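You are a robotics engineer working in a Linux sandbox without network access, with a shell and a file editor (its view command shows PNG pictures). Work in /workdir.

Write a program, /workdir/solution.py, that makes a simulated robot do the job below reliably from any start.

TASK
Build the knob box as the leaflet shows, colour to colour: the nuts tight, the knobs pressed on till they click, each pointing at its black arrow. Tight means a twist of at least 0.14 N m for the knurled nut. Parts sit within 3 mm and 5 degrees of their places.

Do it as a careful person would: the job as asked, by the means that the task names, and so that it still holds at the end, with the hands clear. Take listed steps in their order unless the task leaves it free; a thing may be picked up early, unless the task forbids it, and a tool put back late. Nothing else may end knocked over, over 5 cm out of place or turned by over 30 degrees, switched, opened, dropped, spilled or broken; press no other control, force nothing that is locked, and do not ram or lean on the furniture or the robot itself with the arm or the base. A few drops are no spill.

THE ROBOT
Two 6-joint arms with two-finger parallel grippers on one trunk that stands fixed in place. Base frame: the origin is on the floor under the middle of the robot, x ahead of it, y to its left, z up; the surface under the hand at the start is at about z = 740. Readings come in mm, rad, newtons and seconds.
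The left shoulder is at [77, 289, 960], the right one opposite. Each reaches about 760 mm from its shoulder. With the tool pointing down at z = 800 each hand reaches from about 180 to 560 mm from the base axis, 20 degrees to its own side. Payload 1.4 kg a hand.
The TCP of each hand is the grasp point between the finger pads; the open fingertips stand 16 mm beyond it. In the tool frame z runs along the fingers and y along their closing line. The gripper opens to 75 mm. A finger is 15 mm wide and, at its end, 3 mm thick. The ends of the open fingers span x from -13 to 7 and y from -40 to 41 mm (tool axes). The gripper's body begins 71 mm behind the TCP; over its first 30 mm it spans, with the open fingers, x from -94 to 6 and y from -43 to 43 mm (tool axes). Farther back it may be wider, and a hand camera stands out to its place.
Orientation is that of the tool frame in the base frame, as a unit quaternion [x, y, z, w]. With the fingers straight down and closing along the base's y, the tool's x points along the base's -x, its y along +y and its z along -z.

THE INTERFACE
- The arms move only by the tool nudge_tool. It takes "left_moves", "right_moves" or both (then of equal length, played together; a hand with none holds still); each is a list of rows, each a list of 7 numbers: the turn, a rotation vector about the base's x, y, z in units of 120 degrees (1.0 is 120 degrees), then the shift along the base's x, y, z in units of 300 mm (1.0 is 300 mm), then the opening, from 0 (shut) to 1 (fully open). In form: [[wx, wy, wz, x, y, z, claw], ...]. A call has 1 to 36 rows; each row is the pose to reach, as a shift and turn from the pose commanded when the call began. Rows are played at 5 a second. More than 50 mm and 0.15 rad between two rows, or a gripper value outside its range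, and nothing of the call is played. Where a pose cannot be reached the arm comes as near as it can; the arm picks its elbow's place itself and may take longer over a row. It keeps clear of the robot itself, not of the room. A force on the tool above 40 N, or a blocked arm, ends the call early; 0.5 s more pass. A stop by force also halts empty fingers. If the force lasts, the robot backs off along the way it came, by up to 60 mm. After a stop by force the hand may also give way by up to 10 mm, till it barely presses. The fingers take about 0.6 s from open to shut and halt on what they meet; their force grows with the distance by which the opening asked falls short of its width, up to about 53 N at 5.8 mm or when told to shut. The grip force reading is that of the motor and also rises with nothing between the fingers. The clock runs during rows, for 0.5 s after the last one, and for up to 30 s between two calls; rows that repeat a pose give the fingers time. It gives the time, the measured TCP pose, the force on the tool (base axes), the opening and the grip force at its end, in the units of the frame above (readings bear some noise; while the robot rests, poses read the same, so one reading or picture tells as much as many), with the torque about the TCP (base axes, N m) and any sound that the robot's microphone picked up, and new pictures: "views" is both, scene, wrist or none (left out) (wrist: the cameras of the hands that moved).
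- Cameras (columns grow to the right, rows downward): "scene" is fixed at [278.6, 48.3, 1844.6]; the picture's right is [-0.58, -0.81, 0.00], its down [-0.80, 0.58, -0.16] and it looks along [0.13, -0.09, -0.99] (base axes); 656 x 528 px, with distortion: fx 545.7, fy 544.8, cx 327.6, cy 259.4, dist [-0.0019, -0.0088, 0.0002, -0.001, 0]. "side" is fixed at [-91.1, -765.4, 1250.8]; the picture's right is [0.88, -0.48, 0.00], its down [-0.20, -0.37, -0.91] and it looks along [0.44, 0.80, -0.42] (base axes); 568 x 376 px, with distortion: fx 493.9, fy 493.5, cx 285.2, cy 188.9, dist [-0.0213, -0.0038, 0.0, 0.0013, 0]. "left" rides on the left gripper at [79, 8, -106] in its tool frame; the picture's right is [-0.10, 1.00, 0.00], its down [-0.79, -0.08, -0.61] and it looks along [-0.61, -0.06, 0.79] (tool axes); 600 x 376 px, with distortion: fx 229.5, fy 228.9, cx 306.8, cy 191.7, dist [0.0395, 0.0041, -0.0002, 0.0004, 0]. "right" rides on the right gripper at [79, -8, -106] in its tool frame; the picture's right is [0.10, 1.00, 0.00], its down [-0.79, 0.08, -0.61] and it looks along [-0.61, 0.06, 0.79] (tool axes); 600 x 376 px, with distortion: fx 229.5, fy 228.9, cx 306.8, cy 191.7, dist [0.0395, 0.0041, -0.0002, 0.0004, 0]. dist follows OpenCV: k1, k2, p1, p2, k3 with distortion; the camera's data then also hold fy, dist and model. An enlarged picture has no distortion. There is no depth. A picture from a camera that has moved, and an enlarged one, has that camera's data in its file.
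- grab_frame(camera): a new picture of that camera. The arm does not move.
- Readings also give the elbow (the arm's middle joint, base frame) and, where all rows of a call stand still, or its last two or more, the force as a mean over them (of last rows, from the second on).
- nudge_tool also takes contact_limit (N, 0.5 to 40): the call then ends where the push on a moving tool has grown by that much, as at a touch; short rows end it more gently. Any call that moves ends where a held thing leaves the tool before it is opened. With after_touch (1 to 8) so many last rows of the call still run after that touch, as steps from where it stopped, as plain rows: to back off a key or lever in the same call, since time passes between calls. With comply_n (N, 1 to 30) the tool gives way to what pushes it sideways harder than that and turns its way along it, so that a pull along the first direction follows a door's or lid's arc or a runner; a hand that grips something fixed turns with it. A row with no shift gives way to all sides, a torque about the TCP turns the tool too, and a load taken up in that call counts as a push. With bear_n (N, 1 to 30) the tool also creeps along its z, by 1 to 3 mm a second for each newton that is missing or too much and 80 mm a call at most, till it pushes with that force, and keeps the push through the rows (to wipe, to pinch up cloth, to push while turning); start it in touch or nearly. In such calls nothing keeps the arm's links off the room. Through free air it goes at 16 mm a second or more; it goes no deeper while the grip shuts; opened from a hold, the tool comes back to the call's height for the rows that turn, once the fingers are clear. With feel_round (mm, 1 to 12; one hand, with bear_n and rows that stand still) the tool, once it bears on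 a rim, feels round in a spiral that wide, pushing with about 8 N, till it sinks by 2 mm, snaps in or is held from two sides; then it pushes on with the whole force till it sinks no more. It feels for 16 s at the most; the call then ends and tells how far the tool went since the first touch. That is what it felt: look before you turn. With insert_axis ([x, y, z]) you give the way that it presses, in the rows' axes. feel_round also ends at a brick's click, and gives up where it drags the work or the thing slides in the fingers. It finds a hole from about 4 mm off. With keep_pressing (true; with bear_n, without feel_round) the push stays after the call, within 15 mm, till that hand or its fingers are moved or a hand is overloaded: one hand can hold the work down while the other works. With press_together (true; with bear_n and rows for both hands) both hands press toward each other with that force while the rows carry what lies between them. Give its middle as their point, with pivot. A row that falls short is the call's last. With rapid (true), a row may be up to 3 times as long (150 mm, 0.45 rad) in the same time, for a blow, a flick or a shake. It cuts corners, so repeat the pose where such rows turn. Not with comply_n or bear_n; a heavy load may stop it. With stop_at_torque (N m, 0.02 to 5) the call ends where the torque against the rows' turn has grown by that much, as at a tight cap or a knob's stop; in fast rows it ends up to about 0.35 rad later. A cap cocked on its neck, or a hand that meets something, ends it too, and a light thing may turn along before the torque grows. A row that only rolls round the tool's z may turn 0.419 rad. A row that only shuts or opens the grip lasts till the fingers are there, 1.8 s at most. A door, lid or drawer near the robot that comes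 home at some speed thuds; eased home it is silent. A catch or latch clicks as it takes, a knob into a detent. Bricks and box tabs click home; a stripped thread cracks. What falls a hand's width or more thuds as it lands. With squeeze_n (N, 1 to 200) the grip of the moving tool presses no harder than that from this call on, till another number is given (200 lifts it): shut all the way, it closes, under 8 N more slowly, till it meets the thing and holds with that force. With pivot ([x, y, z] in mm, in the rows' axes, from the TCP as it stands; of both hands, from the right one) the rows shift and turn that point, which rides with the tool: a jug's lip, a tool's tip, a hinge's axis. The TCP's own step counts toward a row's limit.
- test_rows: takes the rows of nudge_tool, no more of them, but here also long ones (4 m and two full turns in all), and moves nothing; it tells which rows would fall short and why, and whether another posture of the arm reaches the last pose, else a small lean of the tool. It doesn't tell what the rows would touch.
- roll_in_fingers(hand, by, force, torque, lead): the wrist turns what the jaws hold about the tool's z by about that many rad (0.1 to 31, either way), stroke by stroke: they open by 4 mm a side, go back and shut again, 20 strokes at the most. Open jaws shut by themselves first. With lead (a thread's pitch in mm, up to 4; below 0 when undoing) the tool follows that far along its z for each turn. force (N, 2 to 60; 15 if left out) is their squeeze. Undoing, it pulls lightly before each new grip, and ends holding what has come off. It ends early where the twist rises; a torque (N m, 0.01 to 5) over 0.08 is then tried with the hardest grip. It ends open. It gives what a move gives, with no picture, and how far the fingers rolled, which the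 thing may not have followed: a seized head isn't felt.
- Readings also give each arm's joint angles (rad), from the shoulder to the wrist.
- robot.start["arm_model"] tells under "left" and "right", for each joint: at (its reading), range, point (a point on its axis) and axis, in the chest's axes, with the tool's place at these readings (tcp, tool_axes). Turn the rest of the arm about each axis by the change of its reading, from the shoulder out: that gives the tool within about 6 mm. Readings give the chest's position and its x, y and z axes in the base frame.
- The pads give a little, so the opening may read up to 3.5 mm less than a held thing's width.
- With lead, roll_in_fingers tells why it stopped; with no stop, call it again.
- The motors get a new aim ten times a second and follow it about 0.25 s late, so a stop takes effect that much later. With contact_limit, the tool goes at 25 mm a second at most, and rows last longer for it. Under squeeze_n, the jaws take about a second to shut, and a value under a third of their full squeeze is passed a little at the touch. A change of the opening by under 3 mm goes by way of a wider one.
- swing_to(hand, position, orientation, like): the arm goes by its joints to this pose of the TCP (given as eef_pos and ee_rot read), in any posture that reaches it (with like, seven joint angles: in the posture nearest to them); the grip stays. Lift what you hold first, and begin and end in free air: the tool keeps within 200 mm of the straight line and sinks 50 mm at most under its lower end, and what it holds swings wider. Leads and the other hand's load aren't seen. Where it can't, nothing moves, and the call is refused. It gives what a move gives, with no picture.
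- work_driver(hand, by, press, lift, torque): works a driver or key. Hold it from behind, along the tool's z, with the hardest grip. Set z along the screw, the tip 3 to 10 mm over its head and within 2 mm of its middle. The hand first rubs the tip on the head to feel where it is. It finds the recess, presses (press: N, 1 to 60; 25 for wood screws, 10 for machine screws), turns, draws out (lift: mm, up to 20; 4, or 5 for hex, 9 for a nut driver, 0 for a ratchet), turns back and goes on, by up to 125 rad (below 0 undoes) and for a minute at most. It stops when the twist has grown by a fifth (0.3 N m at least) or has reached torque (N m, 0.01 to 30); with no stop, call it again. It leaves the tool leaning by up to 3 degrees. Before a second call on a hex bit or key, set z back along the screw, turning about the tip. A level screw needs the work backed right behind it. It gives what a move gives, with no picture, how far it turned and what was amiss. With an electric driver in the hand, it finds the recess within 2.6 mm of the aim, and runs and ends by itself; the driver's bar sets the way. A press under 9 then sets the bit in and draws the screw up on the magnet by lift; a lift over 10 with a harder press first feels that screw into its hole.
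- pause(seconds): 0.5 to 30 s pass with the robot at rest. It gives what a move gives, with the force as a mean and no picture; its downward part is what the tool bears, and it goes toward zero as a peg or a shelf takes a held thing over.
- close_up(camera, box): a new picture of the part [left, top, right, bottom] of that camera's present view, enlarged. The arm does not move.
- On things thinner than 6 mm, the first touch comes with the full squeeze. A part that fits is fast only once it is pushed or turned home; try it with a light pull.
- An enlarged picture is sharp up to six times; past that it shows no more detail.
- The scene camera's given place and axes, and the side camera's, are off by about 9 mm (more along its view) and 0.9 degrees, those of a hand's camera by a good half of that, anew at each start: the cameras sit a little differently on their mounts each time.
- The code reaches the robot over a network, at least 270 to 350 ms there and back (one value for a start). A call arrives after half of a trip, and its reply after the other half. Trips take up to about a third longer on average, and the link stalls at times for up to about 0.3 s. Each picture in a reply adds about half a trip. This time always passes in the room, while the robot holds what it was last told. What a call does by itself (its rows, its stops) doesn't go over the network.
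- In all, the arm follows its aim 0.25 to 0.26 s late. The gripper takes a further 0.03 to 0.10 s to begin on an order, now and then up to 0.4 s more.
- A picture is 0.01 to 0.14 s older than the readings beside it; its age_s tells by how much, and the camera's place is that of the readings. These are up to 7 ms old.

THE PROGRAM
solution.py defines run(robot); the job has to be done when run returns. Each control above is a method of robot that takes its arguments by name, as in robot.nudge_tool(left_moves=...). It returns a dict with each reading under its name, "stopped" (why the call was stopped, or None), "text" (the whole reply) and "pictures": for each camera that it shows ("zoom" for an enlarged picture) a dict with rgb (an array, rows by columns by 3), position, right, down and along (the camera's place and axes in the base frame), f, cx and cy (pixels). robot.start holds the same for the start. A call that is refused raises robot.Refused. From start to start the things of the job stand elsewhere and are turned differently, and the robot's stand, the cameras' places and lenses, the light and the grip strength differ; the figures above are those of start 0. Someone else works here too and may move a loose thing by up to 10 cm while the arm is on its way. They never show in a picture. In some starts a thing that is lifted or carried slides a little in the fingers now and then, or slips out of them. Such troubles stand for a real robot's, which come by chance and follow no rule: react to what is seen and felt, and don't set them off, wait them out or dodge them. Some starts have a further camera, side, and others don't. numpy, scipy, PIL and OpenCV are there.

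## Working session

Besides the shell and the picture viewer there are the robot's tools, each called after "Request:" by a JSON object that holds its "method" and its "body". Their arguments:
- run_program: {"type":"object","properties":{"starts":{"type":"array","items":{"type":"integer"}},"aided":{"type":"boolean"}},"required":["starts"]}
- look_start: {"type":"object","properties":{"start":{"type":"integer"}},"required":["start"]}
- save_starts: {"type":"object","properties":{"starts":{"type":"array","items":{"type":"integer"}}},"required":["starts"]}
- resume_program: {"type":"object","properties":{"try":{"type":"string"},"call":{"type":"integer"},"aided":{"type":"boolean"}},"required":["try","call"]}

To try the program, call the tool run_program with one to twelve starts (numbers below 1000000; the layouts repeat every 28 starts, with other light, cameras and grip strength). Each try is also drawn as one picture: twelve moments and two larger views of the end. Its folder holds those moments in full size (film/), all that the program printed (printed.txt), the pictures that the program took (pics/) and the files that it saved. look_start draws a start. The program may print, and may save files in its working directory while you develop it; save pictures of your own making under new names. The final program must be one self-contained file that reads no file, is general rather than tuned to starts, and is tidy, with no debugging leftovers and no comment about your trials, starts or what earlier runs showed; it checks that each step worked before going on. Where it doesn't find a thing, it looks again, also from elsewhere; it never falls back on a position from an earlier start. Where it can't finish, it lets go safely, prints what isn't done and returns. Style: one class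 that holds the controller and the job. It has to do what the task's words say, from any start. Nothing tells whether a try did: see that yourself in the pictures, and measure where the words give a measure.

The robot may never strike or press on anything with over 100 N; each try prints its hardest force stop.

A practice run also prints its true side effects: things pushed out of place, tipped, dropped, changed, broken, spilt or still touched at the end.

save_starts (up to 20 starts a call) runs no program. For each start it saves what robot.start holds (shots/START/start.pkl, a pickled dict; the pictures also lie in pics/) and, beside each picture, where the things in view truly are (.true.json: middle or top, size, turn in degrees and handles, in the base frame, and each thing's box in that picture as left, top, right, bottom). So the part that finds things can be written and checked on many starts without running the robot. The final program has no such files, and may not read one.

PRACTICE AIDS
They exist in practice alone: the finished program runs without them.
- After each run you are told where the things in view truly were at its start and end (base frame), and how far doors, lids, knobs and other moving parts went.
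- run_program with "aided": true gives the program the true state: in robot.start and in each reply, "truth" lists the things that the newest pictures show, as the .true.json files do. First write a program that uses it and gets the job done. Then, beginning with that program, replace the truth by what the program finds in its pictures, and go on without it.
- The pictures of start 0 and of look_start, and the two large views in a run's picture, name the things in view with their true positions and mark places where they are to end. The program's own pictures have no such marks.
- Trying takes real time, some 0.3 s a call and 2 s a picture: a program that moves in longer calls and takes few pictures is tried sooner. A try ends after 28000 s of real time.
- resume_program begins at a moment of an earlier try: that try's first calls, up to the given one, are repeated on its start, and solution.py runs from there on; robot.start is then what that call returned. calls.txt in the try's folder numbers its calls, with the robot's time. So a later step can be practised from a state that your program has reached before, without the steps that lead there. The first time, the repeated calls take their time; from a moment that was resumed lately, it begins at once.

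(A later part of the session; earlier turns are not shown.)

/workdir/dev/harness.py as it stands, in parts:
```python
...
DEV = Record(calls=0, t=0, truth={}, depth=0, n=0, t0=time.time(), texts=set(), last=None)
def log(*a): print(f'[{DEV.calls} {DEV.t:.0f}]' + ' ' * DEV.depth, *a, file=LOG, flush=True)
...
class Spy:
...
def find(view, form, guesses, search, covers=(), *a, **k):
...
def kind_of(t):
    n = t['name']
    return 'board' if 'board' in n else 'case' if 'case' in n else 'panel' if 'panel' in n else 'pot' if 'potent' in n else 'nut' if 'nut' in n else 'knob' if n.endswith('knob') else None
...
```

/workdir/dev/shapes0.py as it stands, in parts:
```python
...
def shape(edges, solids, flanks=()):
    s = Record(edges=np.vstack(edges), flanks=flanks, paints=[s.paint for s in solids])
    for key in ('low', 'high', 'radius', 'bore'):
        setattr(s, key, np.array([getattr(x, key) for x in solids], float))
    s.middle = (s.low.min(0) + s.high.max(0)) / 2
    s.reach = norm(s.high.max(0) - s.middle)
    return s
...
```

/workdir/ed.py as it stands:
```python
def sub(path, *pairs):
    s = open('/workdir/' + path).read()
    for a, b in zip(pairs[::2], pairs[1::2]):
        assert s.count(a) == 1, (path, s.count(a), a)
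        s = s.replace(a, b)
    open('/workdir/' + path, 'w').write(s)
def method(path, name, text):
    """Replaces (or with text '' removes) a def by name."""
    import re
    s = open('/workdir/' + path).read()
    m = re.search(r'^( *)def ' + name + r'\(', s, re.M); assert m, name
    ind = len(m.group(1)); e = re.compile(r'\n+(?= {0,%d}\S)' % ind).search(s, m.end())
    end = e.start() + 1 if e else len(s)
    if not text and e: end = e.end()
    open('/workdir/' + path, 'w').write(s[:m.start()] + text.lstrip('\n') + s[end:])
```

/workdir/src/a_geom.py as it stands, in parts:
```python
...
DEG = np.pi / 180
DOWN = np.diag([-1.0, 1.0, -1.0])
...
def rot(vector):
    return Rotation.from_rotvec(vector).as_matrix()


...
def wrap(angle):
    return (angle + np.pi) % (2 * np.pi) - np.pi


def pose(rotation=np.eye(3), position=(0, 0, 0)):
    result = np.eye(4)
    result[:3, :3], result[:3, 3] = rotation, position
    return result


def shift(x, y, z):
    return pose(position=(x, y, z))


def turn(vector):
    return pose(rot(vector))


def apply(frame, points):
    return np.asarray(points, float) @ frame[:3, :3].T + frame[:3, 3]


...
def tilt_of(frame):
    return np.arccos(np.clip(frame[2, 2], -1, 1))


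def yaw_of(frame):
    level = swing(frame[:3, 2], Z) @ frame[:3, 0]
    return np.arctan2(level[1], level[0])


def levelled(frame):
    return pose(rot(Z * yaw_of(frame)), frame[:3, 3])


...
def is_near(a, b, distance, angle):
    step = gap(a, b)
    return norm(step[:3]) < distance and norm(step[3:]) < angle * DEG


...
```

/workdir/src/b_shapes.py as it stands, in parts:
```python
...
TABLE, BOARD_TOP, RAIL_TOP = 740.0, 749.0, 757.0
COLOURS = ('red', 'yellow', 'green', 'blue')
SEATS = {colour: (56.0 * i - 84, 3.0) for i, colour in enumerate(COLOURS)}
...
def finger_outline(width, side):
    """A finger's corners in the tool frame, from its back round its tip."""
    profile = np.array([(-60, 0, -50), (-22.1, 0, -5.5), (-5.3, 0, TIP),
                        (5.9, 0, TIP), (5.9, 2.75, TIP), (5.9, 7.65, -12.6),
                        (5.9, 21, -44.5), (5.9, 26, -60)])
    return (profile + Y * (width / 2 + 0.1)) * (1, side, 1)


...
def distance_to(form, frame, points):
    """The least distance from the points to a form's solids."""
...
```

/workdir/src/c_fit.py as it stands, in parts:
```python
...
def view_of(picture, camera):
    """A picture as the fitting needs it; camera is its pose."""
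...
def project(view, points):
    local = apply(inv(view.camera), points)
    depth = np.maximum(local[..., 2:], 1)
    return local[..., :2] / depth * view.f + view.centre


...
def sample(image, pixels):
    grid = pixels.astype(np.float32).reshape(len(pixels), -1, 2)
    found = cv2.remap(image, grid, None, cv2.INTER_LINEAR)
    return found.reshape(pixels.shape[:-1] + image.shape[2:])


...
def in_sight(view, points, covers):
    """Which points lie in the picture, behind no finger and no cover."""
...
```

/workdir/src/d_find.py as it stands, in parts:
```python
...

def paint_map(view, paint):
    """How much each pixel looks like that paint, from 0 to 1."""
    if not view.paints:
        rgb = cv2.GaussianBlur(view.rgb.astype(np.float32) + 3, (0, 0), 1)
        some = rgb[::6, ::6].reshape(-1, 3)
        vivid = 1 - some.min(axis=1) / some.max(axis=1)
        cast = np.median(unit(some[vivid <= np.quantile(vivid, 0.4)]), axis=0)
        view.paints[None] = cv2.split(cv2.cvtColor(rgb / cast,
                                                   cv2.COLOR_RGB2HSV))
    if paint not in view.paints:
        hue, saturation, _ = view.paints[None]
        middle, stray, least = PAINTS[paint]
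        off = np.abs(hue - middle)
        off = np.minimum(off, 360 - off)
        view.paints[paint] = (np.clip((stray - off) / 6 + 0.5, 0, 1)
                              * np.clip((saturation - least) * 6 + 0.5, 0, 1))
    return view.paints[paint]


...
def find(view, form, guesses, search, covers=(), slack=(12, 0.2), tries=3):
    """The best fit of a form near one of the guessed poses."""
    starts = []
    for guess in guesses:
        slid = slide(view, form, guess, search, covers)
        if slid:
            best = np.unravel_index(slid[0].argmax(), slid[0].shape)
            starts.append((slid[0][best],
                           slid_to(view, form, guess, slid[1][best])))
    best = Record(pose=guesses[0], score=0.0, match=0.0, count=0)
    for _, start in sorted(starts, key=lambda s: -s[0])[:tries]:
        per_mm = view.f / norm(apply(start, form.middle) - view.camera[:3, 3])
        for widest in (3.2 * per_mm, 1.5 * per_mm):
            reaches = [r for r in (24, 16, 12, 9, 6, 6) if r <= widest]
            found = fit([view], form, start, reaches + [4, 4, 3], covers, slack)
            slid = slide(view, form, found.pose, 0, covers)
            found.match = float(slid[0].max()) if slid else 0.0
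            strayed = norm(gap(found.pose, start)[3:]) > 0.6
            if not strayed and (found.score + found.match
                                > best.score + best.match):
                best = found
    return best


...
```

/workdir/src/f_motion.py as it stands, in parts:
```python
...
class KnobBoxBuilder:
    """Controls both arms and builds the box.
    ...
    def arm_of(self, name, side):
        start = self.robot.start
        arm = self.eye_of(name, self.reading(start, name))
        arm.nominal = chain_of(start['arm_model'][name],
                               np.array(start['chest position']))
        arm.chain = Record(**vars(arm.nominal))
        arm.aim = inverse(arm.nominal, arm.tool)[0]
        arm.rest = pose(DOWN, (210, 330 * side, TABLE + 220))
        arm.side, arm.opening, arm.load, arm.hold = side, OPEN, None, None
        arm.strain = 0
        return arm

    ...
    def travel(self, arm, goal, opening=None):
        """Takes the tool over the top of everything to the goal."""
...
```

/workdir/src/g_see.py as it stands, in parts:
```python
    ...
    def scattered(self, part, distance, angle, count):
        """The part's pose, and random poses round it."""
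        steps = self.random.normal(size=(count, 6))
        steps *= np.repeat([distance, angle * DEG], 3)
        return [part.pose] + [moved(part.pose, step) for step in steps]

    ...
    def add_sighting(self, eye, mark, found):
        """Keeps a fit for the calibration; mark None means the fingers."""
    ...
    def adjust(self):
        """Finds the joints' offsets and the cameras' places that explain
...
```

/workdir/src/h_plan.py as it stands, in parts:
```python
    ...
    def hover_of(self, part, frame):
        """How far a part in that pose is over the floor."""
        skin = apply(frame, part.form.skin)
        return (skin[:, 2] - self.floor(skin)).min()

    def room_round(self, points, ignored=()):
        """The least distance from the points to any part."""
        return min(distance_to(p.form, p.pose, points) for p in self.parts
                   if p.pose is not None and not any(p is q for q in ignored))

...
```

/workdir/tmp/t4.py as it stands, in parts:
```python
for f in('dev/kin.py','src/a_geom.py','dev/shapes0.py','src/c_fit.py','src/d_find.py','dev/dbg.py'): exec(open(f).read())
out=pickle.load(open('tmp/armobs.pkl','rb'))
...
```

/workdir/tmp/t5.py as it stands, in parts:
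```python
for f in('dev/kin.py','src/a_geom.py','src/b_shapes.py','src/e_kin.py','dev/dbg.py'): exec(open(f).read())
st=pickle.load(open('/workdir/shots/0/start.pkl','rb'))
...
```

View /workdir/tmp/m.jpg

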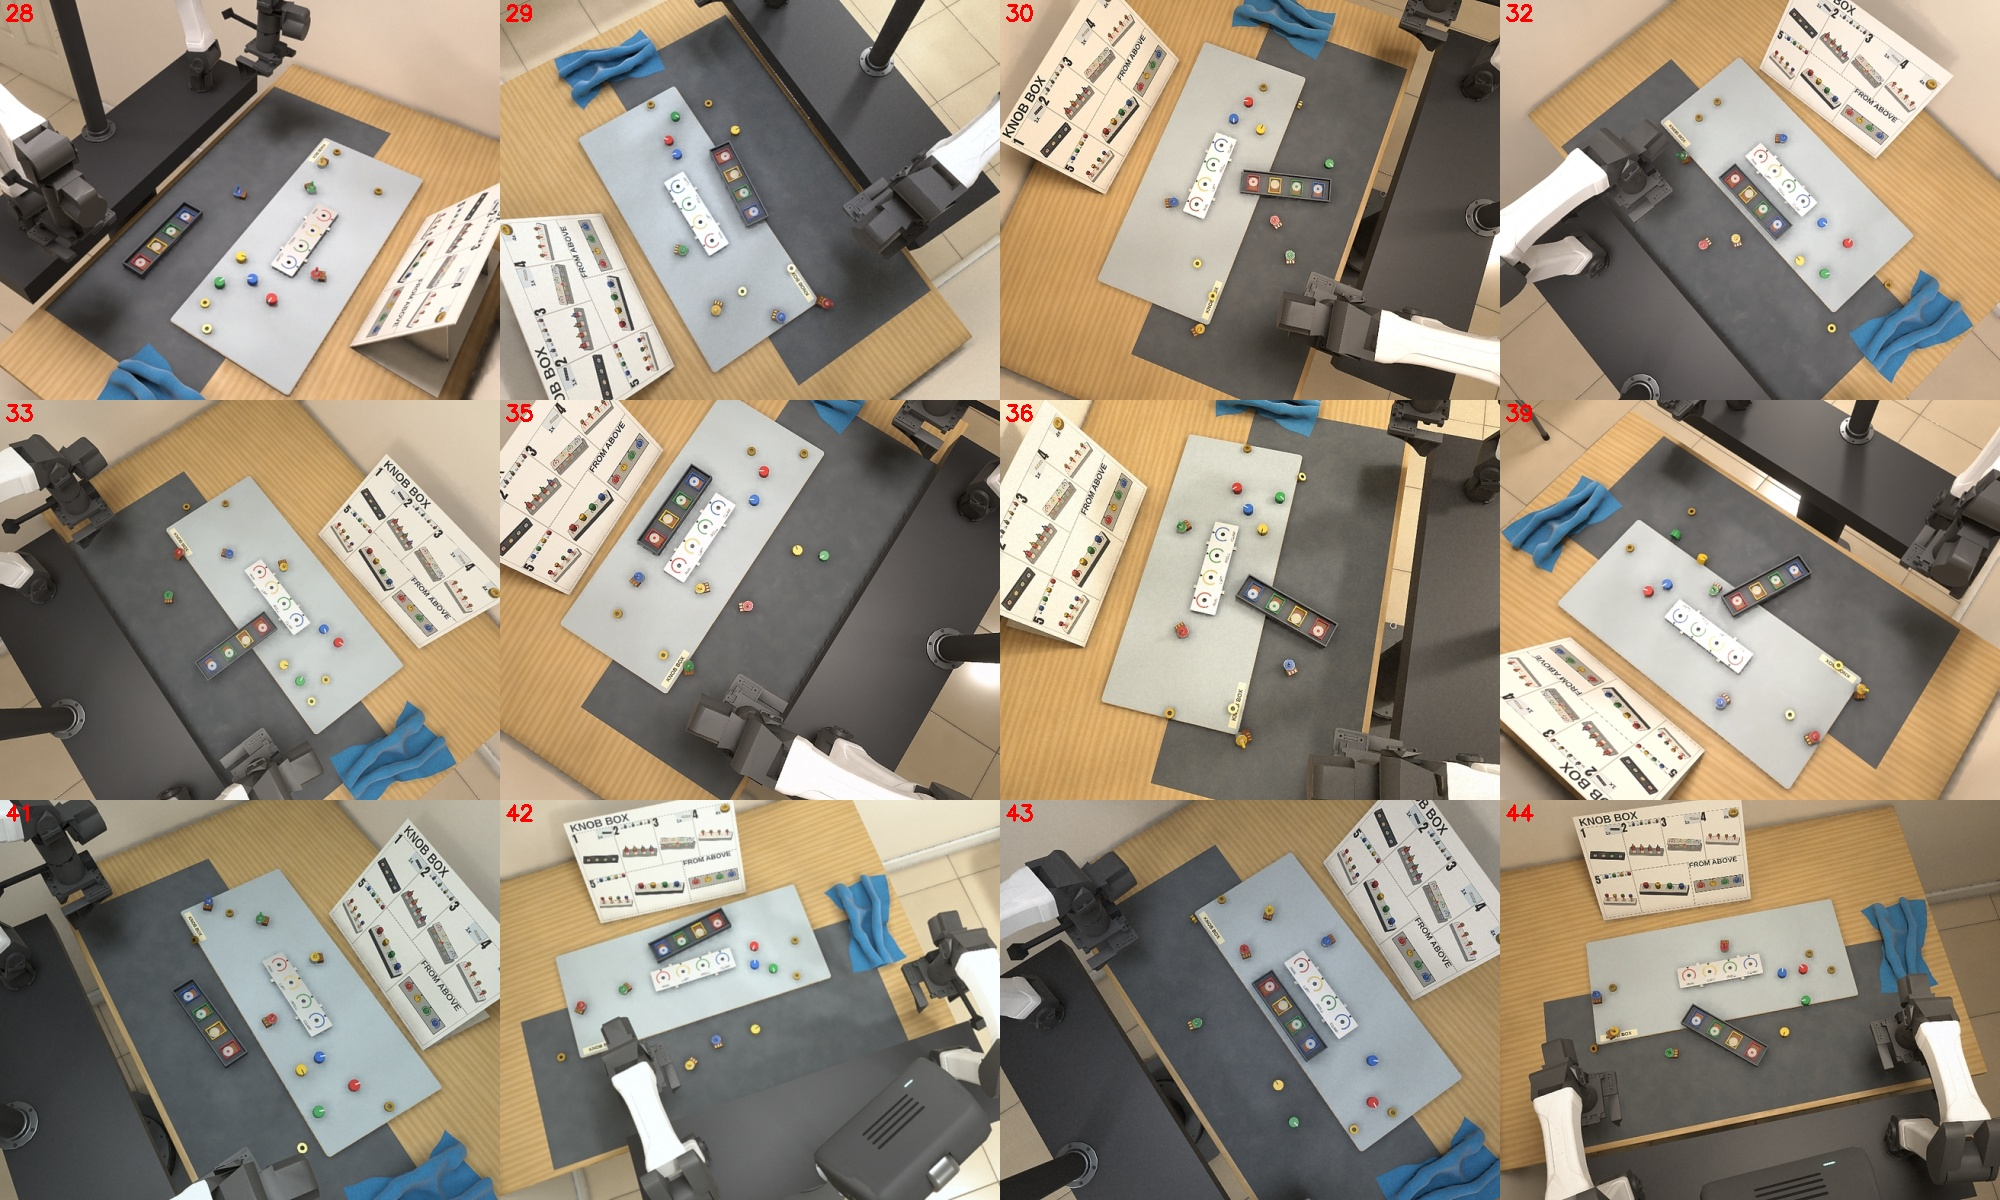

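```bash
cd /workdir && python3 - <<'EOF'
from ed import *
sub('src/d_find.py', '''            if not strayed and (found.score + found.match
                                > best.score + best.match):
                best = found
''', '''            if not strayed and merit(found) > merit(best):
                best = found
''')
method('src/d_find.py', 'is_good', '''
def merit(found):
    return found.score + found.match


def is_good(found):
    return found.score > 0.5 and merit(found) > 1.15


def pointer_angle(view, frame):
    """By how much a knob's pose has to turn to agree with its pointer."""
    angles = np.arange(0, 360, 3) * DEG
    spokes = rot(np.outer(angles, Z))[:, None, :, 1] * np.c_[3:10.1:0.5]
    tones = sample(view.tones, project(view, apply(frame, spokes + 18 * Z)))
    sides = np.minimum(*(norm(tones - np.roll(tones, step, axis=0), axis=2)
                         for step in (-10, 10)))
    return angles[sum(np.roll(sides.mean(axis=1), step)
                      for step in range(-2, 3)).argmax()]


def find_part(view, part, guesses, search, covers):
    found = find(view, part.form, guesses, search, covers)
    if part.kind == 'knob' and found.score:
        turned = found.pose @ turn(Z * pointer_angle(view, found.pose))
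        return max(found, find(view, part.form, [turned], 1, covers), key=merit)
    return found


def lying_at(part, point, upright):
    """Poses of a small part with its middle at a point: either the upright
    ones, or all others."""
    tilts = {'pot': (22, 45, 100), 'nut': (25, 45, 65, 90),
             'knob': (25, 50, 90, 180)}[part.kind]
    tilts = [(0, 0)] if upright else product(range(0, 360, 30), tilts)
    spins = range(0, 360, 360 if part.kind != 'pot' else 15 if upright else 30)
    return [pose(rot(Z * heading * DEG) @ rot(X * tilt * DEG)
                 @ rot(Z * spin * DEG), point) @ shift(*-part.form.middle)
            for (heading, tilt), spin in product(tilts, spins)]


# The plan is a picture of the work area from straight above.
PLAN = np.dstack(np.meshgrid(np.arange(170, 820, 1.5), np.arange(-660, 660, 1.5),
                             TABLE + 15, indexing='ij'))


def plan_of(views):
    rgb = np.zeros(PLAN.shape, np.uint8)
    for view in views:
        pixels = project(view, PLAN)
        inside = ((pixels >= 0) & (pixels <= view.size - 1)).all(axis=2)
        rgb[inside] = sample(view.rgb, pixels)[inside]
    return Record(rgb=rgb, paints={})


def disc_mean(image, radius):
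    size = 2 * round(radius / 1.5) + 1
    disc = cv2.getStructuringElement(cv2.MORPH_ELLIPSE, (size, size))
    return cv2.filter2D(np.float32(image), -1, disc / disc.sum())


def peaks(image, least, apart, count):
    """The cells of the plan's highest peaks, so many mm apart."""
    image, cells = image.copy(), []
    while len(cells) < count and image.max() > least:
        cells.append(np.unravel_index(image.argmax(), image.shape))
        image[norm(PLAN - PLAN[cells[-1]], axis=2) < apart] = 0
    return cells


def colour_rows(plan):
    """Poses at which the plan shows the four colours in their order."""
    maps = {c: np.log(np.clip(disc_mean(paint_map(plan, c), 20), 0.002, 0.4))
            for c in COLOURS}
    best, yaws = np.zeros((2, *PLAN.shape[:2]))
    for yaw in np.arange(0, 360, 3) * DEG:
        way = np.array([np.cos(yaw), np.sin(yaw)]) / 1.5
        match = np.exp(sum(
            np.roll(maps[c], np.round(-x * way).astype(int), (0, 1))
            for c, (x, _) in SEATS.items()) / 4)
        yaws[match > best], best = yaw, np.maximum(best, match)
    return [pose(rot(Z * yaws[cell]), PLAN[cell])
            for cell in peaks(best, 0.008, 45, 8)]


def spots(plan):
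    """Points where something small stands out, the most colourful first."""
    logs = np.log(plan.rgb + 16.0) - np.log(cv2.medianBlur(plan.rgb, 37) + 16.0)
    tint = norm(logs - logs.mean(axis=2, keepdims=True), axis=2)
    odd = np.clip(norm(logs, axis=2) / 0.4, 0, 1) + np.clip(tint / 0.15, 0, 2)
    return [PLAN[cell] for cell in peaks(disc_mean(odd, 11), 0.8, 22, 90)]
''')
open('src/g_survey.py','w').write('''
    # ------------------------------------------------------------- survey

    def grounded(self, part, frame, view):
        """The pose, moved along the line of sight to where the part rests."""
        sight = frame[:3, 3] - view.camera[:3, 3]
        for _ in range(2):
            hover = self.hover_of(part, frame)
            if part is self.panel and norm(
                    apply(inv(self.board.pose), frame[:3, 3])[:2] - RAILS) < 40:
                hover = frame[2, 3] - RAIL_TOP
            frame = shift(*sight * -hover / sight[2]) @ frame
        return frame

    def find_board(self, view):
        """Finds the board under the panel, and so levels the scene camera."""
        guess = levelled(self.panel.pose) @ shift(*-RAILS, 0)
        guess[2, 3] = TABLE
        self.board.pose = guess
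        found = find(view, self.board.form, self.scattered(self.board, 10, 1, 30),
                     60, slack=(30, 0.03))
        self.board.pose = None
        if found.score < 0.3:
            raise RuntimeError('the board is not found')
        self.board.given = guess
        self.marks.append(self.board)
        self.add_sighting(self.scene, self.board, found)
        self.adjust()

    def search_large(self, eye, plan, wanted):
        for row in colour_rows(plan):
            wanted = [part for part in wanted if part.pose is None]
            if not wanted:
                return
            view = self.shoot(eye, apply(row, self.panel.form.skin), 25)
            found, part = max(((find(view, part.form, [
                row @ turn(Z * yaw * DEG) @ shift(*-part.form.middle)
                for yaw in np.arange(-9, 10, 1.5)], 25, slack=(30, 0.1)), part)
                for part in (self.case, self.panel)
                if part is self.case or not part.built),
                key=lambda pair: merit(pair[0]))
            if is_good(found) and part.pose is None:
                part.pose, part.view = found.pose, view

    def search_small(self, eye, plan, wanted):
        """Looks closely at every spot, and gives each part its best one."""
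        kinds = {p.name if p.kind != 'nut' else p.kind: p for p in wanted}
        known = [(p.form, p.pose) for p in self.parts if p.pose is not None]
        points = [point for point in spots(plan)
                  if apply(inv(self.board.pose), point)[1] < 190]
        points.sort(key=lambda point: self.room_round(point[None]) < 4)
        views, finds = [], []
        for point in points:
            sure = [part for found, part, _ in finds if merit(found) > SURE]
            if len(sure) >= len(wanted):
                break
            corners = point + 32 * np.array([X, -X, Y, -Y])
            view = next((v for v in views if in_sight(v, corners, []).all()),
                        None) or self.shoot(eye, corners, 10)
            views = [v for v in views if v is not view][-7:] + [view]
            disc = project(view, point + self.random.normal(0, 7, (200, 3)))
            likely = [p for p in kinds.values() if p.kind == 'nut' or sample(
                paint_map(view, p.colour), disc).mean() > 0.06]
            tried = []
            for upright in (True, False):
                if max((merit(f) for f, _, _ in tried), default=0) < SURE:
                    tried += [(find_part(view, p, lying_at(p, point, upright),
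                                         14, known), p, view) for p in likely]
            finds += sorted(tried, key=lambda t: merit(t[0]))[-1:]
        for found, kind, view in sorted(finds, key=lambda t: -merit(t[0])):
            free = [p for p in wanted if p.pose is None
                    and (p is kind or p.kind == kind.kind == 'nut')]
            middle = apply(found.pose, [kind.form.middle])
            if free and is_good(found) and self.room_round(
                    middle, [self.case, self.panel]) > 3:
                free[0].pose = self.grounded(kind, found.pose, view)

    def survey(self, wanted):
        """Finds loose parts anew. What the scene camera misses is sought
        with the hands' cameras, and with the arms elsewhere."""
        for part in wanted:
            part.pose = None
        for across, eye in [(0, self.scene), (-180, self.scene),
                            *product((-180, 0, 90), self.arms)]:
            if all(part.pose is not None for part in wanted):
                break
            for arm in self.arms:
                self.park(arm, across)
            plan = plan_of([self.zoom(eye, np.r_[corner, corner + 0.52])
                            for corner in 0.48 * np.array(
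                                list(product((0, 1), (0, 1))))])
            large = [p for p in wanted if p.pose is None and p.form.reach > 50]
            self.search_large(eye, plan, large)
            if self.board.pose is None:
                if self.panel.pose is None:
                    continue
                self.find_board(self.zoom(self.scene, np.array([0, 0, 1, 1])))
            for part in large:
                if part.pose is not None:
                    part.pose = self.grounded(part, part.pose, part.view)
            small = [p for p in wanted if p.pose is None and p.form.reach < 50]
            if small:
                self.search_small(eye, plan, small)
''')
method('src/g_see.py', 'shoot', '''
    def zoom(self, eye, box):
        """An enlarged view of a box, given in shares of the whole picture."""
        box = np.round(box * np.tile(eye.size, 2)).astype(int)
        reply = self.robot.close_up(camera=eye.name, box=box.tolist())
        self.heard += reply['text']
        view = view_of(reply['pictures']['zoom'], eye.tool @ eye.mount)
        if eye is not self.scene:
            view.hidden = np.zeros(view.size[::-1], np.uint8)
            for side in (-1, 1):
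                corners = apply(eye.tool, finger_outline(eye.width, side))
                hull = cv2.convexHull(project(view, corners).astype(np.int32))
                cv2.fillConvexPoly(view.hidden, hull, 255)
                cv2.polylines(view.hidden, [hull], True, 255, 9)
        return view

    def shoot(self, eye, points, margin):
        """An enlarged view of the points and of so many mm round them."""
        wide = Record(camera=eye.tool @ eye.mount, f=eye.f, centre=eye.centre)
        pad = margin * (wide.camera[:3, 0] + wide.camera[:3, 1])
        low = np.clip(project(wide, points - pad).min(axis=0) / eye.size, 0, 1)
        high = np.clip(project(wide, points + pad).max(axis=0) / eye.size, 0, 1)
        half = np.clip((high - low).max(), 1 / 6, 1) / 2
        middle = np.clip((low + high) / 2, half, 1 - half)
        return self.zoom(eye, np.r_[middle - half, middle + half])
''')
method('src/f_motion.py', 'park', '''
    def park(self, arm, outward=0):
        rest = pose(DOWN, (210 + abs(outward) / 5, (330 + outward) * arm.side,
                           TABLE + 220))
        if not is_near(arm.tool, rest, 40, 12):
            self.travel(arm, rest)
''')
sub('src/f_motion.py', "        arm.rest = pose(DOWN, (210, 330 * side, TABLE + 220))\n", "")
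sub('src/h_plan.py', '''        return min(distance_to(p.form, p.pose, points) for p in self.parts
                   if p.pose is not None and not any(p is q for q in ignored))''', '''        return min([40] + [
            distance_to(p.form, p.pose, points) for p in self.parts
            if p.pose is not None and not any(p is q for q in ignored)])''')
sub('src/b_shapes.py', "COLOURS = (", "# Where on the board the panel lies ready, on two rails.\nRAILS = np.array([0.0, -12.0])\nCOLOURS = (")
sub('src/d_find.py', "\n\ndef paint_map", "# The merit of a fit that needs no second opinion.\nSURE = 1.55\n\n\ndef paint_map")
EOF
cat > surv.py <<'EOF'
import sys, os, pickle
os.makedirs('/workdir/tmp/sv%s' % sys.argv[1], exist_ok=True); os.chdir('/workdir/tmp/sv%s' % sys.argv[1]); os.system('rm -rf ov')
import glob
exec(compile(''.join(open(f).read() for f in sorted(glob.glob('/workdir/src/*.py')) + ['/workdir/dev/harness.py']), 'all.py', 'exec'))
class Fake:
    class Refused(Exception): pass
    def __init__(s, n):
        d = s.d = pickle.load(open(f'/workdir/runs/022_start{n}/tiles.pkl', 'rb')); s.start = d['start']; w = d['whole']
        s.big = cv2.resize(w['rgb'], None, fx=5, fy=5, interpolation=cv2.INTER_CUBIC); s.f = 5 * w['f']; s.c = 5 * (np.array([w['cx'], w['cy']]) + .5) - .5
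        for box, z in d['tiles']:
            k = s.f / z['f']; M = np.float32([[k, 0, s.c[0] - k * z['cx']], [0, k, s.c[1] - k * z['cy']]])
            cv2.warpAffine(cv2.imdecode(z['rgb'], 1), M, s.big.shape[1::-1], s.big, cv2.INTER_CUBIC, cv2.BORDER_TRANSPARENT)
    def close_up(s, camera, box):
        w = s.d['whole']; k = 656 / (5 * (box[2] - box[0])); o = 5 * np.array(box[:2])
        src = s.big if k > .8 else cv2.GaussianBlur(s.big, (0, 0), .6 / k)
        im = cv2.warpAffine(src, np.float32([[k, 0, -k * o[0]], [0, k, -k * o[1]]]), (656, 527), flags=cv2.INTER_CUBIC)
        if k < .8: im = np.clip(im + np.random.normal(0, 2.5, im.shape), 0, 255).astype(np.uint8)
        c = k * (s.c - o)
        return dict(text='', pictures=dict(zoom=dict(w, rgb=im, f=k * s.f, cx=c[0], cy=c[1])))
class Done(Exception): pass
def park(self, arm, outward=0):
    if outward: raise Done
KnobBoxBuilder.park = park
for n in sys.argv[1:]:
    r = Fake(n); b = DEV.b = KnobBoxBuilder(Spy(r)); t = time.process_time(); DEV.calls = c0 = int(n) * 100
    try: b.survey(b.parts)
    except Done: pass
    T = [t_ for t_ in r.d['truth'] + r.start['truth'] if kind_of(t_)]; out = []; D = []
    for p in b.parts:
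        if p.pose is None: out.append(f'{p.name} MISSING'); continue
        m = apply(p.pose, {'pot': [0, -4.5, 20]}.get(p.kind, p.form.middle))
        tt = min((t_ for t_ in T if kind_of(t_) == p.kind and (p.kind == 'nut' or t_['name'].startswith(p.colour))), key=lambda t_: norm(m - t_['centre']))
        D.append((p, m - tt['centre'], tt))
    med = np.median([d for _, d, _ in D], axis=0)
    for p, d, tt in D:
        dy = wrap(yaw_of(p.pose) - tt['yaw'] * DEG) / DEG * (p.kind != 'nut'); ti = tilt_of(p.pose) / DEG
        if norm((d - med)[:2]) > 7 or abs(d[2]) > 3 or abs(dy) > 6 or abs(ti - tt['tilt']) > 6: out.append(f"{p.name} {d - med * [1,1,0]} dyaw {dy:.0f} tilt {ti:.0f}/{tt['tilt']}")
    print(n, f'{DEV.calls - c0} pics {time.process_time() - t:.0f}s', med, out, flush=True)
EOF
export OMP_NUM_THREADS=1 OPENBLAS_NUM_THREADS=1; (timeout 550 python3 surv.py 28 29 30 32 33 35 2>&1 | tail -12) & (timeout 550 python3 surv.py 36 39 41 42 43 44 2>&1 | tail -12); wait
```

```text
36 50 pics 211s [-1.8 -1.3  0.1] ['case [-9.7 -7.3  1.7] dyaw 0 tilt 2/3', 'panel [-8.  -6.5  0.5] dyaw 0 tilt 1/0', 'blue nut [ -81.6 -167.8   -2.5] dyaw -0 tilt 49/0']
39 12 pics 8s [ -3.9 -20.9  -5.6] ['red pot MISSING', 'yellow pot MISSING', 'green pot MISSING', 'blue pot MISSING', 'panel MISSING', 'red nut MISSING', 'yellow nut MISSING', 'green nut MISSING', 'blue nut MISSING', 'red knob MISSING', 'yellow knob MISSING', 'green knob MISSING', 'blue knob MISSING', 'case [ 0.   0.  -5.6] dyaw -1 tilt 3/3']
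41 32 pics 122s [6.2 0.9 0.2] ['red pot MISSING', 'case [-9.9 -1.2  1.3] dyaw 0 tilt 1/0', 'panel [-11.7   0.    0.5] dyaw 0 tilt 1/0', 'blue nut [-43.5  43.    6.9] dyaw -0 tilt 56/0']
28 34 pics 157s [-11.5   6.6   0.2] ['yellow pot MISSING', 'case [ 15.3 -10.7   0.3] dyaw 1 tilt 1/0', 'panel [ 11.6 -10.3   0.5] dyaw 0 tilt 0/0', 'blue nut [-176.    58.8   -2. ] dyaw 0 tilt 63/0']
29 41 pics 338s [-1.1 -3.7  0.2] ['yellow pot [-210.8 -263.     4.9] dyaw 79 tilt 26/0', 'panel [ 3.3 -9.4  0.5] dyaw -1 tilt 1/0', 'red nut [81.4  1.8  0.1] dyaw 0 tilt 1/0']
```

```bash
cd /workdir && grep find tmp/sv28/log.txt | grep '^\[28' | sed 's/  */ /g; s/\[ /[/g; s/ \]/]/g; s/ d \[[^]]*\]//' | cut -d' ' -f4- | head -64; grep find tmp/sv36/log.txt | grep '^\[39' | sed 's/  */ /g; s/\[ /[/g; s/ \]/]/g; s/ d \[[^]]*\]//' | cut -d' ' -f4-
```

```text
2805_001 case s0.86 m1.17 n996 [254.5 -119.4 729.4] yaw89.6 tilt1.0 0.6s
2805_002 panel s0.47 m0.58 n550 [269.9 -130.5 757.4] yaw90.5 tilt1.9 0.4s
2806_003 case s0.27 m0.33 n962 [548.8 54.5 756.5] yaw-90.0 tilt1.6 0.5s
2806_004 panel s0.89 m1.07 n550 [540.2 67.8 747.6] yaw-89.9 tilt0.4 0.4s
2807_005 board s0.98 m0.89 n280 [551.5 69. 727.9] yaw-89.9 tilt0.5 1.2s
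2808_006 yellow pot s0.41 m0.40 n293 [430.4 -57. 743.1] yaw29.3 tilt1.4 0.4s
2808_007 blue nut s0.46 m0.65 n143 [439.5 -69. 757.7] yaw0.0 tilt14.6 0.0s
2808_008 yellow knob s0.71 m1.14 n205 [437.5 -66.8 757.3] yaw2.0 tilt1.2 0.0s
2808_009 yellow knob s0.86 m1.30 n205 [438.2 -67.9 759.] yaw-69.2 tilt1.1 0.0s
2809_010 yellow pot s0.27 m0.38 n292 [613.3 306.2 748.5] yaw94.8 tilt16.1 0.3s
2809_011 blue nut s0.77 m1.16 n146 [610.1 316.4 743.3] yaw-0.0 tilt2.1 0.0s
2809_012 yellow knob s0.35 m0.65 n204 [614. 297.5 754.8] yaw-3.4 tilt12.5 0.0s
2809_013 yellow knob s0.47 m0.73 n205 [617.1 293.2 761.8] yaw-166.9 tilt18.2 0.0s
2810_014 yellow pot s0.29 m0.38 n288 [454.1 378.5 747.] yaw12.4 tilt17.3 0.3s
2810_015 blue nut s0.81 m1.19 n138 [452.6 382.7 748.5] yaw0.0 tilt5.0 0.0s
2810_016 yellow knob s0.29 m0.47 n193 [455.4 374.9 745.] yaw0.6 tilt5.7 0.0s
2810_017 yellow knob s0.27 m0.48 n191 [453.1 382.1 737.7] yaw-164.4 tilt8.9 0.0s
2811_018 blue pot s0.21 m0.29 n303 [495. -102. 752.7] yaw38.9 tilt19.1 0.4s
2811_019 blue nut s0.35 m0.24 n149 [494.5 -104.8 755.4] yaw0.1 tilt14.2 0.0s
2811_020 blue knob s0.69 m1.07 n205 [494.4 -104.5 760.8] yaw0.0 tilt1.5 0.0s
2811_021 blue knob s0.84 m1.20 n205 [495. -105.3 762.3] yaw130.2 tilt1.4 0.0s
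2812_022 blue pot s0.12 m0.17 n187 [540. -382.5 736.7] yaw85.9 tilt9.5 0.3s
2812_023 blue nut s0.12 m0.05 n155 [541.5 -379.8 756.7] yaw0.0 tilt3.2 0.0s
2812_024 blue knob s0.06 m0.21 n178 [534.2 -387.7 751.9] yaw-0.1 tilt5.5 0.0s
2812_025 blue knob s0.06 m0.23 n169 [534.4 -389.1 753.3] yaw-29.5 tilt13.3 0.0s
2812_026 blue pot s0.25 m0.30 n57 [556.3 -407.2 760.8] yaw-147.0 tilt98.4 3.3s
2812_027 blue nut s0.42 m0.28 n196 [541.6 -380.9 756.2] yaw-177.3 tilt73.9 0.2s
2812_028 blue knob s0.18 m0.39 n117 [540.7 -394.2 760.9] yaw-177.0 tilt85.1 0.3s
2812_029 blue knob s0.32 m0.46 n117 [545.5 -394.3 764.6] yaw-150.9 tilt79.1 0.0s
2812_030 red pot s0.42 m0.40 n296 [551.7 -113.1 744.2] yaw33.0 tilt0.4 0.4s
2812_031 blue nut s0.39 m0.25 n144 [558. -123.8 755.5] yaw-0.0 tilt19.2 0.0s
2812_032 red knob s0.69 m1.01 n204 [556.5 -121.7 758.] yaw-0.0 tilt1.0 0.0s
2812_033 red knob s0.86 m1.13 n205 [556.8 -122. 758.8] yaw178.5 tilt1.1 0.0s
2813_034 green pot s0.27 m0.30 n277 [442.1 -157.4 753.7] yaw-140.6 tilt4.0 0.4s
2813_035 blue nut s0.36 m0.27 n151 [445.5 -159.9 771.7] yaw0.1 tilt8.2 0.0s
2813_036 green knob s0.87 m1.20 n205 [438.1 -152.2 761.] yaw-20.1 tilt1.0 0.0s
2813_037 green knob s0.87 m1.20 n205 [438.7 -152.9 762.4] yaw-20.2 tilt0.9 0.0s
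2814_038 blue nut s0.30 m0.24 n156 [622.2 -6.7 751.6] yaw0.1 tilt9.4 0.0s
2814_039 blue nut s0.70 m0.55 n201 [620.6 -19.6 758.] yaw-153.1 tilt57.0 0.2s
2814_040 yellow pot s0.30 m0.45 n296 [436.3 -209. 749.1] yaw34.0 tilt12.8 0.3s
2814_041 blue nut s0.79 m1.02 n154 [434.3 -203.4 745.7] yaw-0.0 tilt0.9 0.0s
2814_042 yellow knob s0.36 m0.69 n204 [430.8 -203.9 736.3] yaw-2.4 tilt17.9 0.0s
2814_043 yellow knob s0.45 m0.81 n204 [422.4 -194.9 719.4] yaw129.7 tilt24.1 0.0s
2815_044 blue nut s0.40 m0.29 n151 [328.2 102.7 748.7] yaw-0.0 tilt2.2 0.0s
2815_045 blue nut s0.43 m0.36 n138 [329. 91.8 757.5] yaw-120.4 tilt46.7 0.2s
2816_046 green pot s0.83 m1.14 n265 [462.8 222.2 743.4] yaw-127.1 tilt0.3 0.4s
2816_047 blue nut s0.49 m0.38 n152 [466. 214.9 760.4] yaw0.0 tilt5.2 0.0s
2816_048 green knob s0.57 m0.65 n204 [463.8 220. 744.4] yaw-9.1 tilt3.5 0.0s
2816_049 green knob s0.57 m0.65 n204 [462. 223.7 740.2] yaw-9.8 tilt4.3 0.0s
2816_050 yellow pot s0.57 m0.71 n297 [439.5 320.7 743.8] yaw24.3 tilt0.3 0.3s
2816_051 blue nut s0.52 m0.65 n151 [443.1 312.9 760.1] yaw0.0 tilt4.4 0.0s
2816_052 yellow knob s0.56 m0.67 n205 [441.4 316.4 746.5] yaw-1.4 tilt3.2 0.0s
2816_053 yellow knob s0.54 m0.68 n205 [440. 319.6 743.2] yaw-2.1 tilt3.5 0.0s
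2816_054 yellow pot s0.57 m0.71 n296 [439.4 321.1 743.4] yaw25.0 tilt0.4 3.9s
2816_055 blue nut s0.50 m0.85 n162 [440.9 317.4 762.5] yaw29.3 tilt36.3 0.2s
2816_056 yellow knob s0.68 m0.75 n133 [442.9 313.3 767.6] yaw-125.3 tilt179.0 0.3s
2816_057 yellow knob s0.70 m0.75 n132 [443.3 312.3 768.7] yaw159.5 tilt179.1 0.0s
2817_058 blue pot s0.16 m0.16 n257 [569.7 -359.3 739.8] yaw-96.9 tilt22.0 0.3s
2817_059 blue nut s0.12 m0.12 n158 [563.2 -366.3 758.9] yaw-0.0 tilt5.6 0.0s
2817_060 blue knob s0.14 m0.13 n175 [553.2 -377.7 747.5] yaw1.5 tilt5.0 0.0s
2817_061 blue knob s0.15 m0.16 n177 [552.3 -377.2 747.9] yaw-97.7 tilt2.8 0.0s
2817_062 blue pot s0.45 m0.49 n117 [573.3 -361. 755.1] yaw-89.7 tilt102.8 3.3s
2817_063 blue nut s0.56 m0.39 n145 [557.3 -381.6 755.] yaw174.9 tilt77.2 0.2s
2817_064 blue knob s0.25 m0.23 n129 [546.1 -383.6 752.6] yaw110.4 tilt59.4 0.3s
3905_346 case s0.89 m1.21 n1020 [401.6 29. 738.9] yaw156.6 tilt2.7 0.6s
3905_347 panel s0.47 m0.59 n550 [399.9 28.3 735.2] yaw156.2 tilt2.7 0.4s
3906_348 case s0.07 m0.08 n924 [345. -512.3 716.5] yaw-1.0 tilt4.1 0.5s
3906_349 panel s0.14 m0.09 n550 [317.5 -515.9 748.2] yaw-2.9 tilt25.2 0.4s
3907_350 case s0.04 m0.06 n948 [355.6 -588.6 717.8] yaw17.8 tilt3.3 0.5s
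3907_351 panel s0.04 m0.05 n550 [361.2 -598. 734.9] yaw14.9 tilt3.5 0.4s
3908_352 case s0.04 m0.04 n948 [371.8 -471.2 732.2] yaw16.1 tilt3.8 0.4s
3908_353 panel s0.05 m0.09 n550 [387.8 -469.9 764.8] yaw33.2 tilt3.8 0.3s
3909_354 case s0.11 m0.06 n914 [383. -555.6 770.6] yaw1.5 tilt3.6 0.6s
3909_355 panel s0.09 m0.07 n550 [389.2 -558.8 734.] yaw7.6 tilt2.7 0.4s
3910_356 case s0.06 m0.04 n920 [374. -595.4 753.2] yaw14.5 tilt2.9 0.5s
3910_357 panel s0.07 m0.07 n550 [380.9 -592.9 783.7] yaw25.7 tilt10.3 0.3s
3911_358 case s0.07 m0.07 n936 [407.6 -498.6 739.2] yaw1.8 tilt0.7 0.7s
3911_359 panel s0.09 m0.08 n540 [431.2 -498.2 749.2] yaw4.5 tilt2.1 0.4s
3912_360 case s0.11 m0.08 n944 [429.6 -565.9 759.9] yaw-0.3 tilt1.2 0.5s
3912_361 panel s0.10 m0.07 n550 [428.3 -588.5 710.6] yaw14.0 tilt4.1 0.4s
```

```bash
cd /workdir && python3 - <<'EOF'
from ed import *
sub('src/d_find.py', '''    maps = {c: np.log(np.clip(disc_mean(paint_map(plan, c), 20), 0.002, 0.4))
            for c in COLOURS}
''', '''    maps = {c: np.log(np.clip(disc_mean(patches(plan, c), 20), 0.002, 0.1))
            for c in COLOURS}
''', '''def colour_rows(plan):''', '''def patches(plan, colour):
    """Where the plan shows a colour, but for wide areas of it."""
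    paint = paint_map(plan, colour)
    wide = disc_mean(disc_mean(paint, 36) > 0.55, 36) > 0.01
    return paint * ~wide


def colour_rows(plan):''', "SURE = 1.55", "SURE = 1.6")
method('src/d_find.py', 'spots', '''
def spots(plan):
    """Points where something small stands out, the most colourful first."""
    logs = np.log(plan.rgb + 16.0) - np.log(cv2.medianBlur(plan.rgb, 41) + 16.0)
    tint = norm(logs - logs.mean(axis=2, keepdims=True), axis=2)
    odd = np.clip(norm(logs, axis=2) / 0.4, 0, 1) + np.clip(tint / 0.15, 0, 2)
    lone = disc_mean(odd, 10) + disc_mean(odd, 17) - 2 * disc_mean(odd, 45)
    return [PLAN[cell] for cell in peaks(lone, 0.8, 22, 120)]
''')
method('src/g_survey.py', 'search_small', '''
    def search_small(self, eye, plan, wanted):
        """Looks closely at the spots of the plan. Gives the doubtful finds."""
        points = [point for point in spots(plan)
                  if apply(inv(self.board.pose), point)[1] < 190
                  and self.room_round(point[None], [self.case]) > 6]
        points.sort(key=lambda point: self.room_round(point[None]) < 6)
        places = [Record(point=point, merit=0, view=None)
                  for point in points[:len(wanted) + 24]]
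        doubtful = []
        for upright in (True, False):
            for place in places:
                point = place.point
                missing = {p.colour * (p.kind != 'nut') + p.kind: p
                           for p in wanted if p.pose is None}.values()
                if not missing or self.room_round(point[None], [self.case]) < 6:
                    continue
                corners = point + 32 * np.array([X, -X, Y, -Y])
                view = place.view = next(
                    (p.view for p in places
                     if p.view and in_sight(p.view, corners, []).all()),
                    None) or self.shoot(eye, corners, 10)
                disc = project(view, point + self.random.normal(0, 8, (600, 3)))
                for part in sorted(missing, key=lambda p: p.form.reach):
                    if part.kind != 'nut' and sample(
                            paint_map(view, part.colour), disc).mean() < 0.01:
                        continue
                    found = find_part(view, part, lying_at(part, point, upright),
                                      16, self.covers(part, point))
                    frame = self.grounded(part, found.pose, view)
                    place.merit = max(place.merit, merit(found))
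                    if merit(found) > SURE and self.claim(part, frame):
                        break
                    if is_good(found):
                        doubtful.append((merit(found), part, frame))
                view.slopes, view.paints = {}, {}
            places = sorted(places, key=lambda p: -p.merit)[:len(wanted) + 5]
        return doubtful

    def claim(self, part, frame):
        """Takes a pose for the part's own, unless another part lies there."""
        middle = apply(frame, [part.form.middle])
        if self.room_round(middle, [self.case, self.panel]) > 3:
            part.pose = frame
        return part.pose is frame
''')
method('src/g_survey.py', 'find_board', '''
    def find_board(self):
        """Finds the board under the panel, and so levels the scene camera."""
        self.survey([self.panel])
        if self.panel.pose is None:
            raise RuntimeError('the panel is not found')
        mark = Record(pose=levelled(self.panel.pose) @ shift(*-RAILS, 0))
        mark.pose[2, 3], mark.given = TABLE, mark.pose
        found = find(self.zoom(self.scene, np.array([0, 0, 1, 1])),
                     self.board.form, self.scattered(mark, 10, 1, 30), 120,
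                     slack=(30, 0.03))
        if found.score < 0.4:
            raise RuntimeError('the board is not found')
        self.marks.append(mark)
        self.add_sighting(self.scene, mark, found)
        self.adjust()
        mark.form, mark.name, self.board = self.board.form, 'board', mark
''')
method('src/g_survey.py', 'survey', '''
    def survey(self, wanted):
        """Finds loose parts anew. What the scene camera misses is sought
        with the hands' cameras, and with the arms elsewhere."""
        for part in wanted:
            part.pose = None
        doubtful = []
        for outward, eye in [(0, self.scene), (-180, self.scene),
                             *product((-180, 0), self.arms)]:
            if all(part.pose is not None for part in wanted):
                break
            for arm in self.arms:
                self.park(arm, outward)
            plan = plan_of([self.zoom(eye, np.r_[x, y, x + 0.52, y + 0.52])
                            for x, y in product((0, 0.48), repeat=2)])
            self.search_large(eye, plan, [p for p in wanted if p.form.reach > 50])
            if self.board.pose is not None:
                doubtful += self.search_small(eye, plan, [
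                    p for p in wanted if p.pose is None and p.form.reach < 50])
        for _, like, frame in sorted(doubtful, key=lambda d: -d[0]):
            for part in wanted:
                if part.pose is None and (part is like
                                          or part.kind == like.kind == 'nut'):
                    self.claim(part, frame)
''')
sub('src/g_survey.py', "                part.pose, part.view = found.pose, view\n", "                part.pose = self.grounded(part, found.pose, view)\n",
 "        for _ in range(2):\n", "        for _ in range(2 * (self.board.pose is not None)):\n")
method('src/g_see.py', 'covers', '''
    def covers(self, part, point=None):
        """The other parts that may hide some of this one."""
        point = part.pose[:3, 3] if point is None else point
        return [(p.form, p.pose) for p in self.parts
                if p is not part and p.pose is not None
                and norm(p.pose[:3, 3] - point)
                < p.form.reach + part.form.reach + 40]
''')
sub('surv.py', "try: b.survey(b.parts)", "try: b.find_board(); b.survey(b.parts)", "    med = np", "    if not D: print(n, 'nothing'); continue\n    med = np")
EOF
export OMP_NUM_THREADS=1 OPENBLAS_NUM_THREADS=1; (timeout 550 python3 surv.py 28 29 30 32 33 35 2>&1 | tail -12) & (timeout 550 python3 surv.py 36 39 41 42 43 44 2>&1 | tail -12); wait
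```

```text
36 46 pics 16s [-0.9 -1.1  0.2] ['green pot MISSING', 'red nut MISSING', 'yellow nut MISSING', 'yellow pot [ 254.4 -438.     6.1] dyaw 11 tilt 0/32']
39 45 pics 20s [-12.4 -13.3   0.2] ['red nut MISSING', 'yellow nut MISSING', 'red pot [10.6 -1.   0.1] dyaw -2 tilt 0/0', 'yellow pot [10.7  3.4 -0.1] dyaw -3 tilt 21/21', 'yellow knob [-1.1  1.6  0.6] dyaw 11 tilt 26/33', 'green knob [-3.6  1.6 -0.2] dyaw 85 tilt 89/90']
41 42 pics 17s [6.1 1.1 0.2] ['red nut MISSING']
42 38 pics 15s [-5.5  3.3  0.3] ['green pot MISSING', 'yellow pot [247.9 110.3   9.1] dyaw -10 tilt 0/0', 'green nut [-119.8 -166.    -8.1] dyaw 0 tilt 5/0']
43 43 pics 43s [ 1.1 -1.1  0.3] ['red pot MISSING', 'yellow pot MISSING', 'green pot MISSING', 'blue nut [ 84.2 -90.9   1.8] dyaw -0 tilt 10/0', 'red knob [-37.1 469.5   2.9] dyaw 176 tilt 16/0', 'green knob [-57.1 316.9   1.5] dyaw 165 tilt 8/0']
44 39 pics 18s [-6.9  2.6  0.3] ['green pot MISSING', 'yellow pot [ -83.4 -137.2   -8.8] dyaw 143 tilt 1/0', 'red nut [ 32.1 -55.8   7.8] dyaw 0 tilt 17/28']
28 41 pics 16s [-10.7   6.5   0.2] ['green pot MISSING', 'red nut MISSING', 'yellow pot [ 18.8 -98.3   0.1] dyaw 51 tilt 0/0']
29 39 pics 18s [-2.7 -1.9  0.2] ['green pot MISSING', 'red nut MISSING', 'red pot [6.8 1.9 0.9] dyaw -2 tilt 24/23', 'yellow pot [   2.3 -168.8    0.1] dyaw 96 tilt 0/0', 'blue nut [82.4  0.6  0.1] dyaw 0 tilt 0/0']
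30 42 pics 21s [-13.3   6.4   0.4] ['blue pot MISSING', 'red nut MISSING', 'yellow pot [ 184.4 -265.4    9.1] dyaw -24 tilt 0/0', 'green nut [3.9 0.5 1.3] dyaw 0 tilt 7/0']
32 37 pics 32s [10.1 -5.3  0.3] ['blue pot MISSING', 'yellow pot [281.6 123.8   9.1] dyaw -113 tilt 0/0', 'red nut [-6.1  1.   2.1] dyaw -0 tilt 12/0', 'green nut [-29.6 337.5   0.3] dyaw -0 tilt 2/0', 'green knob [-3.1 -0.9  1.8] dyaw -1 tilt 9/0']
33 39 pics 35s [ 9.8 13.9  0.4] ['green pot MISSING', 'blue pot MISSING', 'yellow pot [-102.4  121.1    0.2] dyaw 61 tilt 1/0', 'red nut [-1.1 -0.3  2.1] dyaw -0 tilt 12/0', 'blue nut [  22.1 -255.7    3. ] dyaw 0 tilt 18/0', 'yellow knob [0.1 0.  1.2] dyaw 0 tilt 6/0', 'green knob [-146.6  396.5   -7.6] dyaw 110 tilt 7/0']
35 42 pics 28s [15.4 -7.3  0.3] ['blue pot MISSING', 'case [-1.7 -0.1  5.5] dyaw 1 tilt 6/0', 'yellow pot [140.3  61.9   0.2] dyaw -143 tilt 1/0', 'red nut [2.4 0.8 1.7] dyaw 0 tilt 10/0', 'blue nut [  16.5 -175.3    0.1] dyaw 0 tilt 0/0']
```

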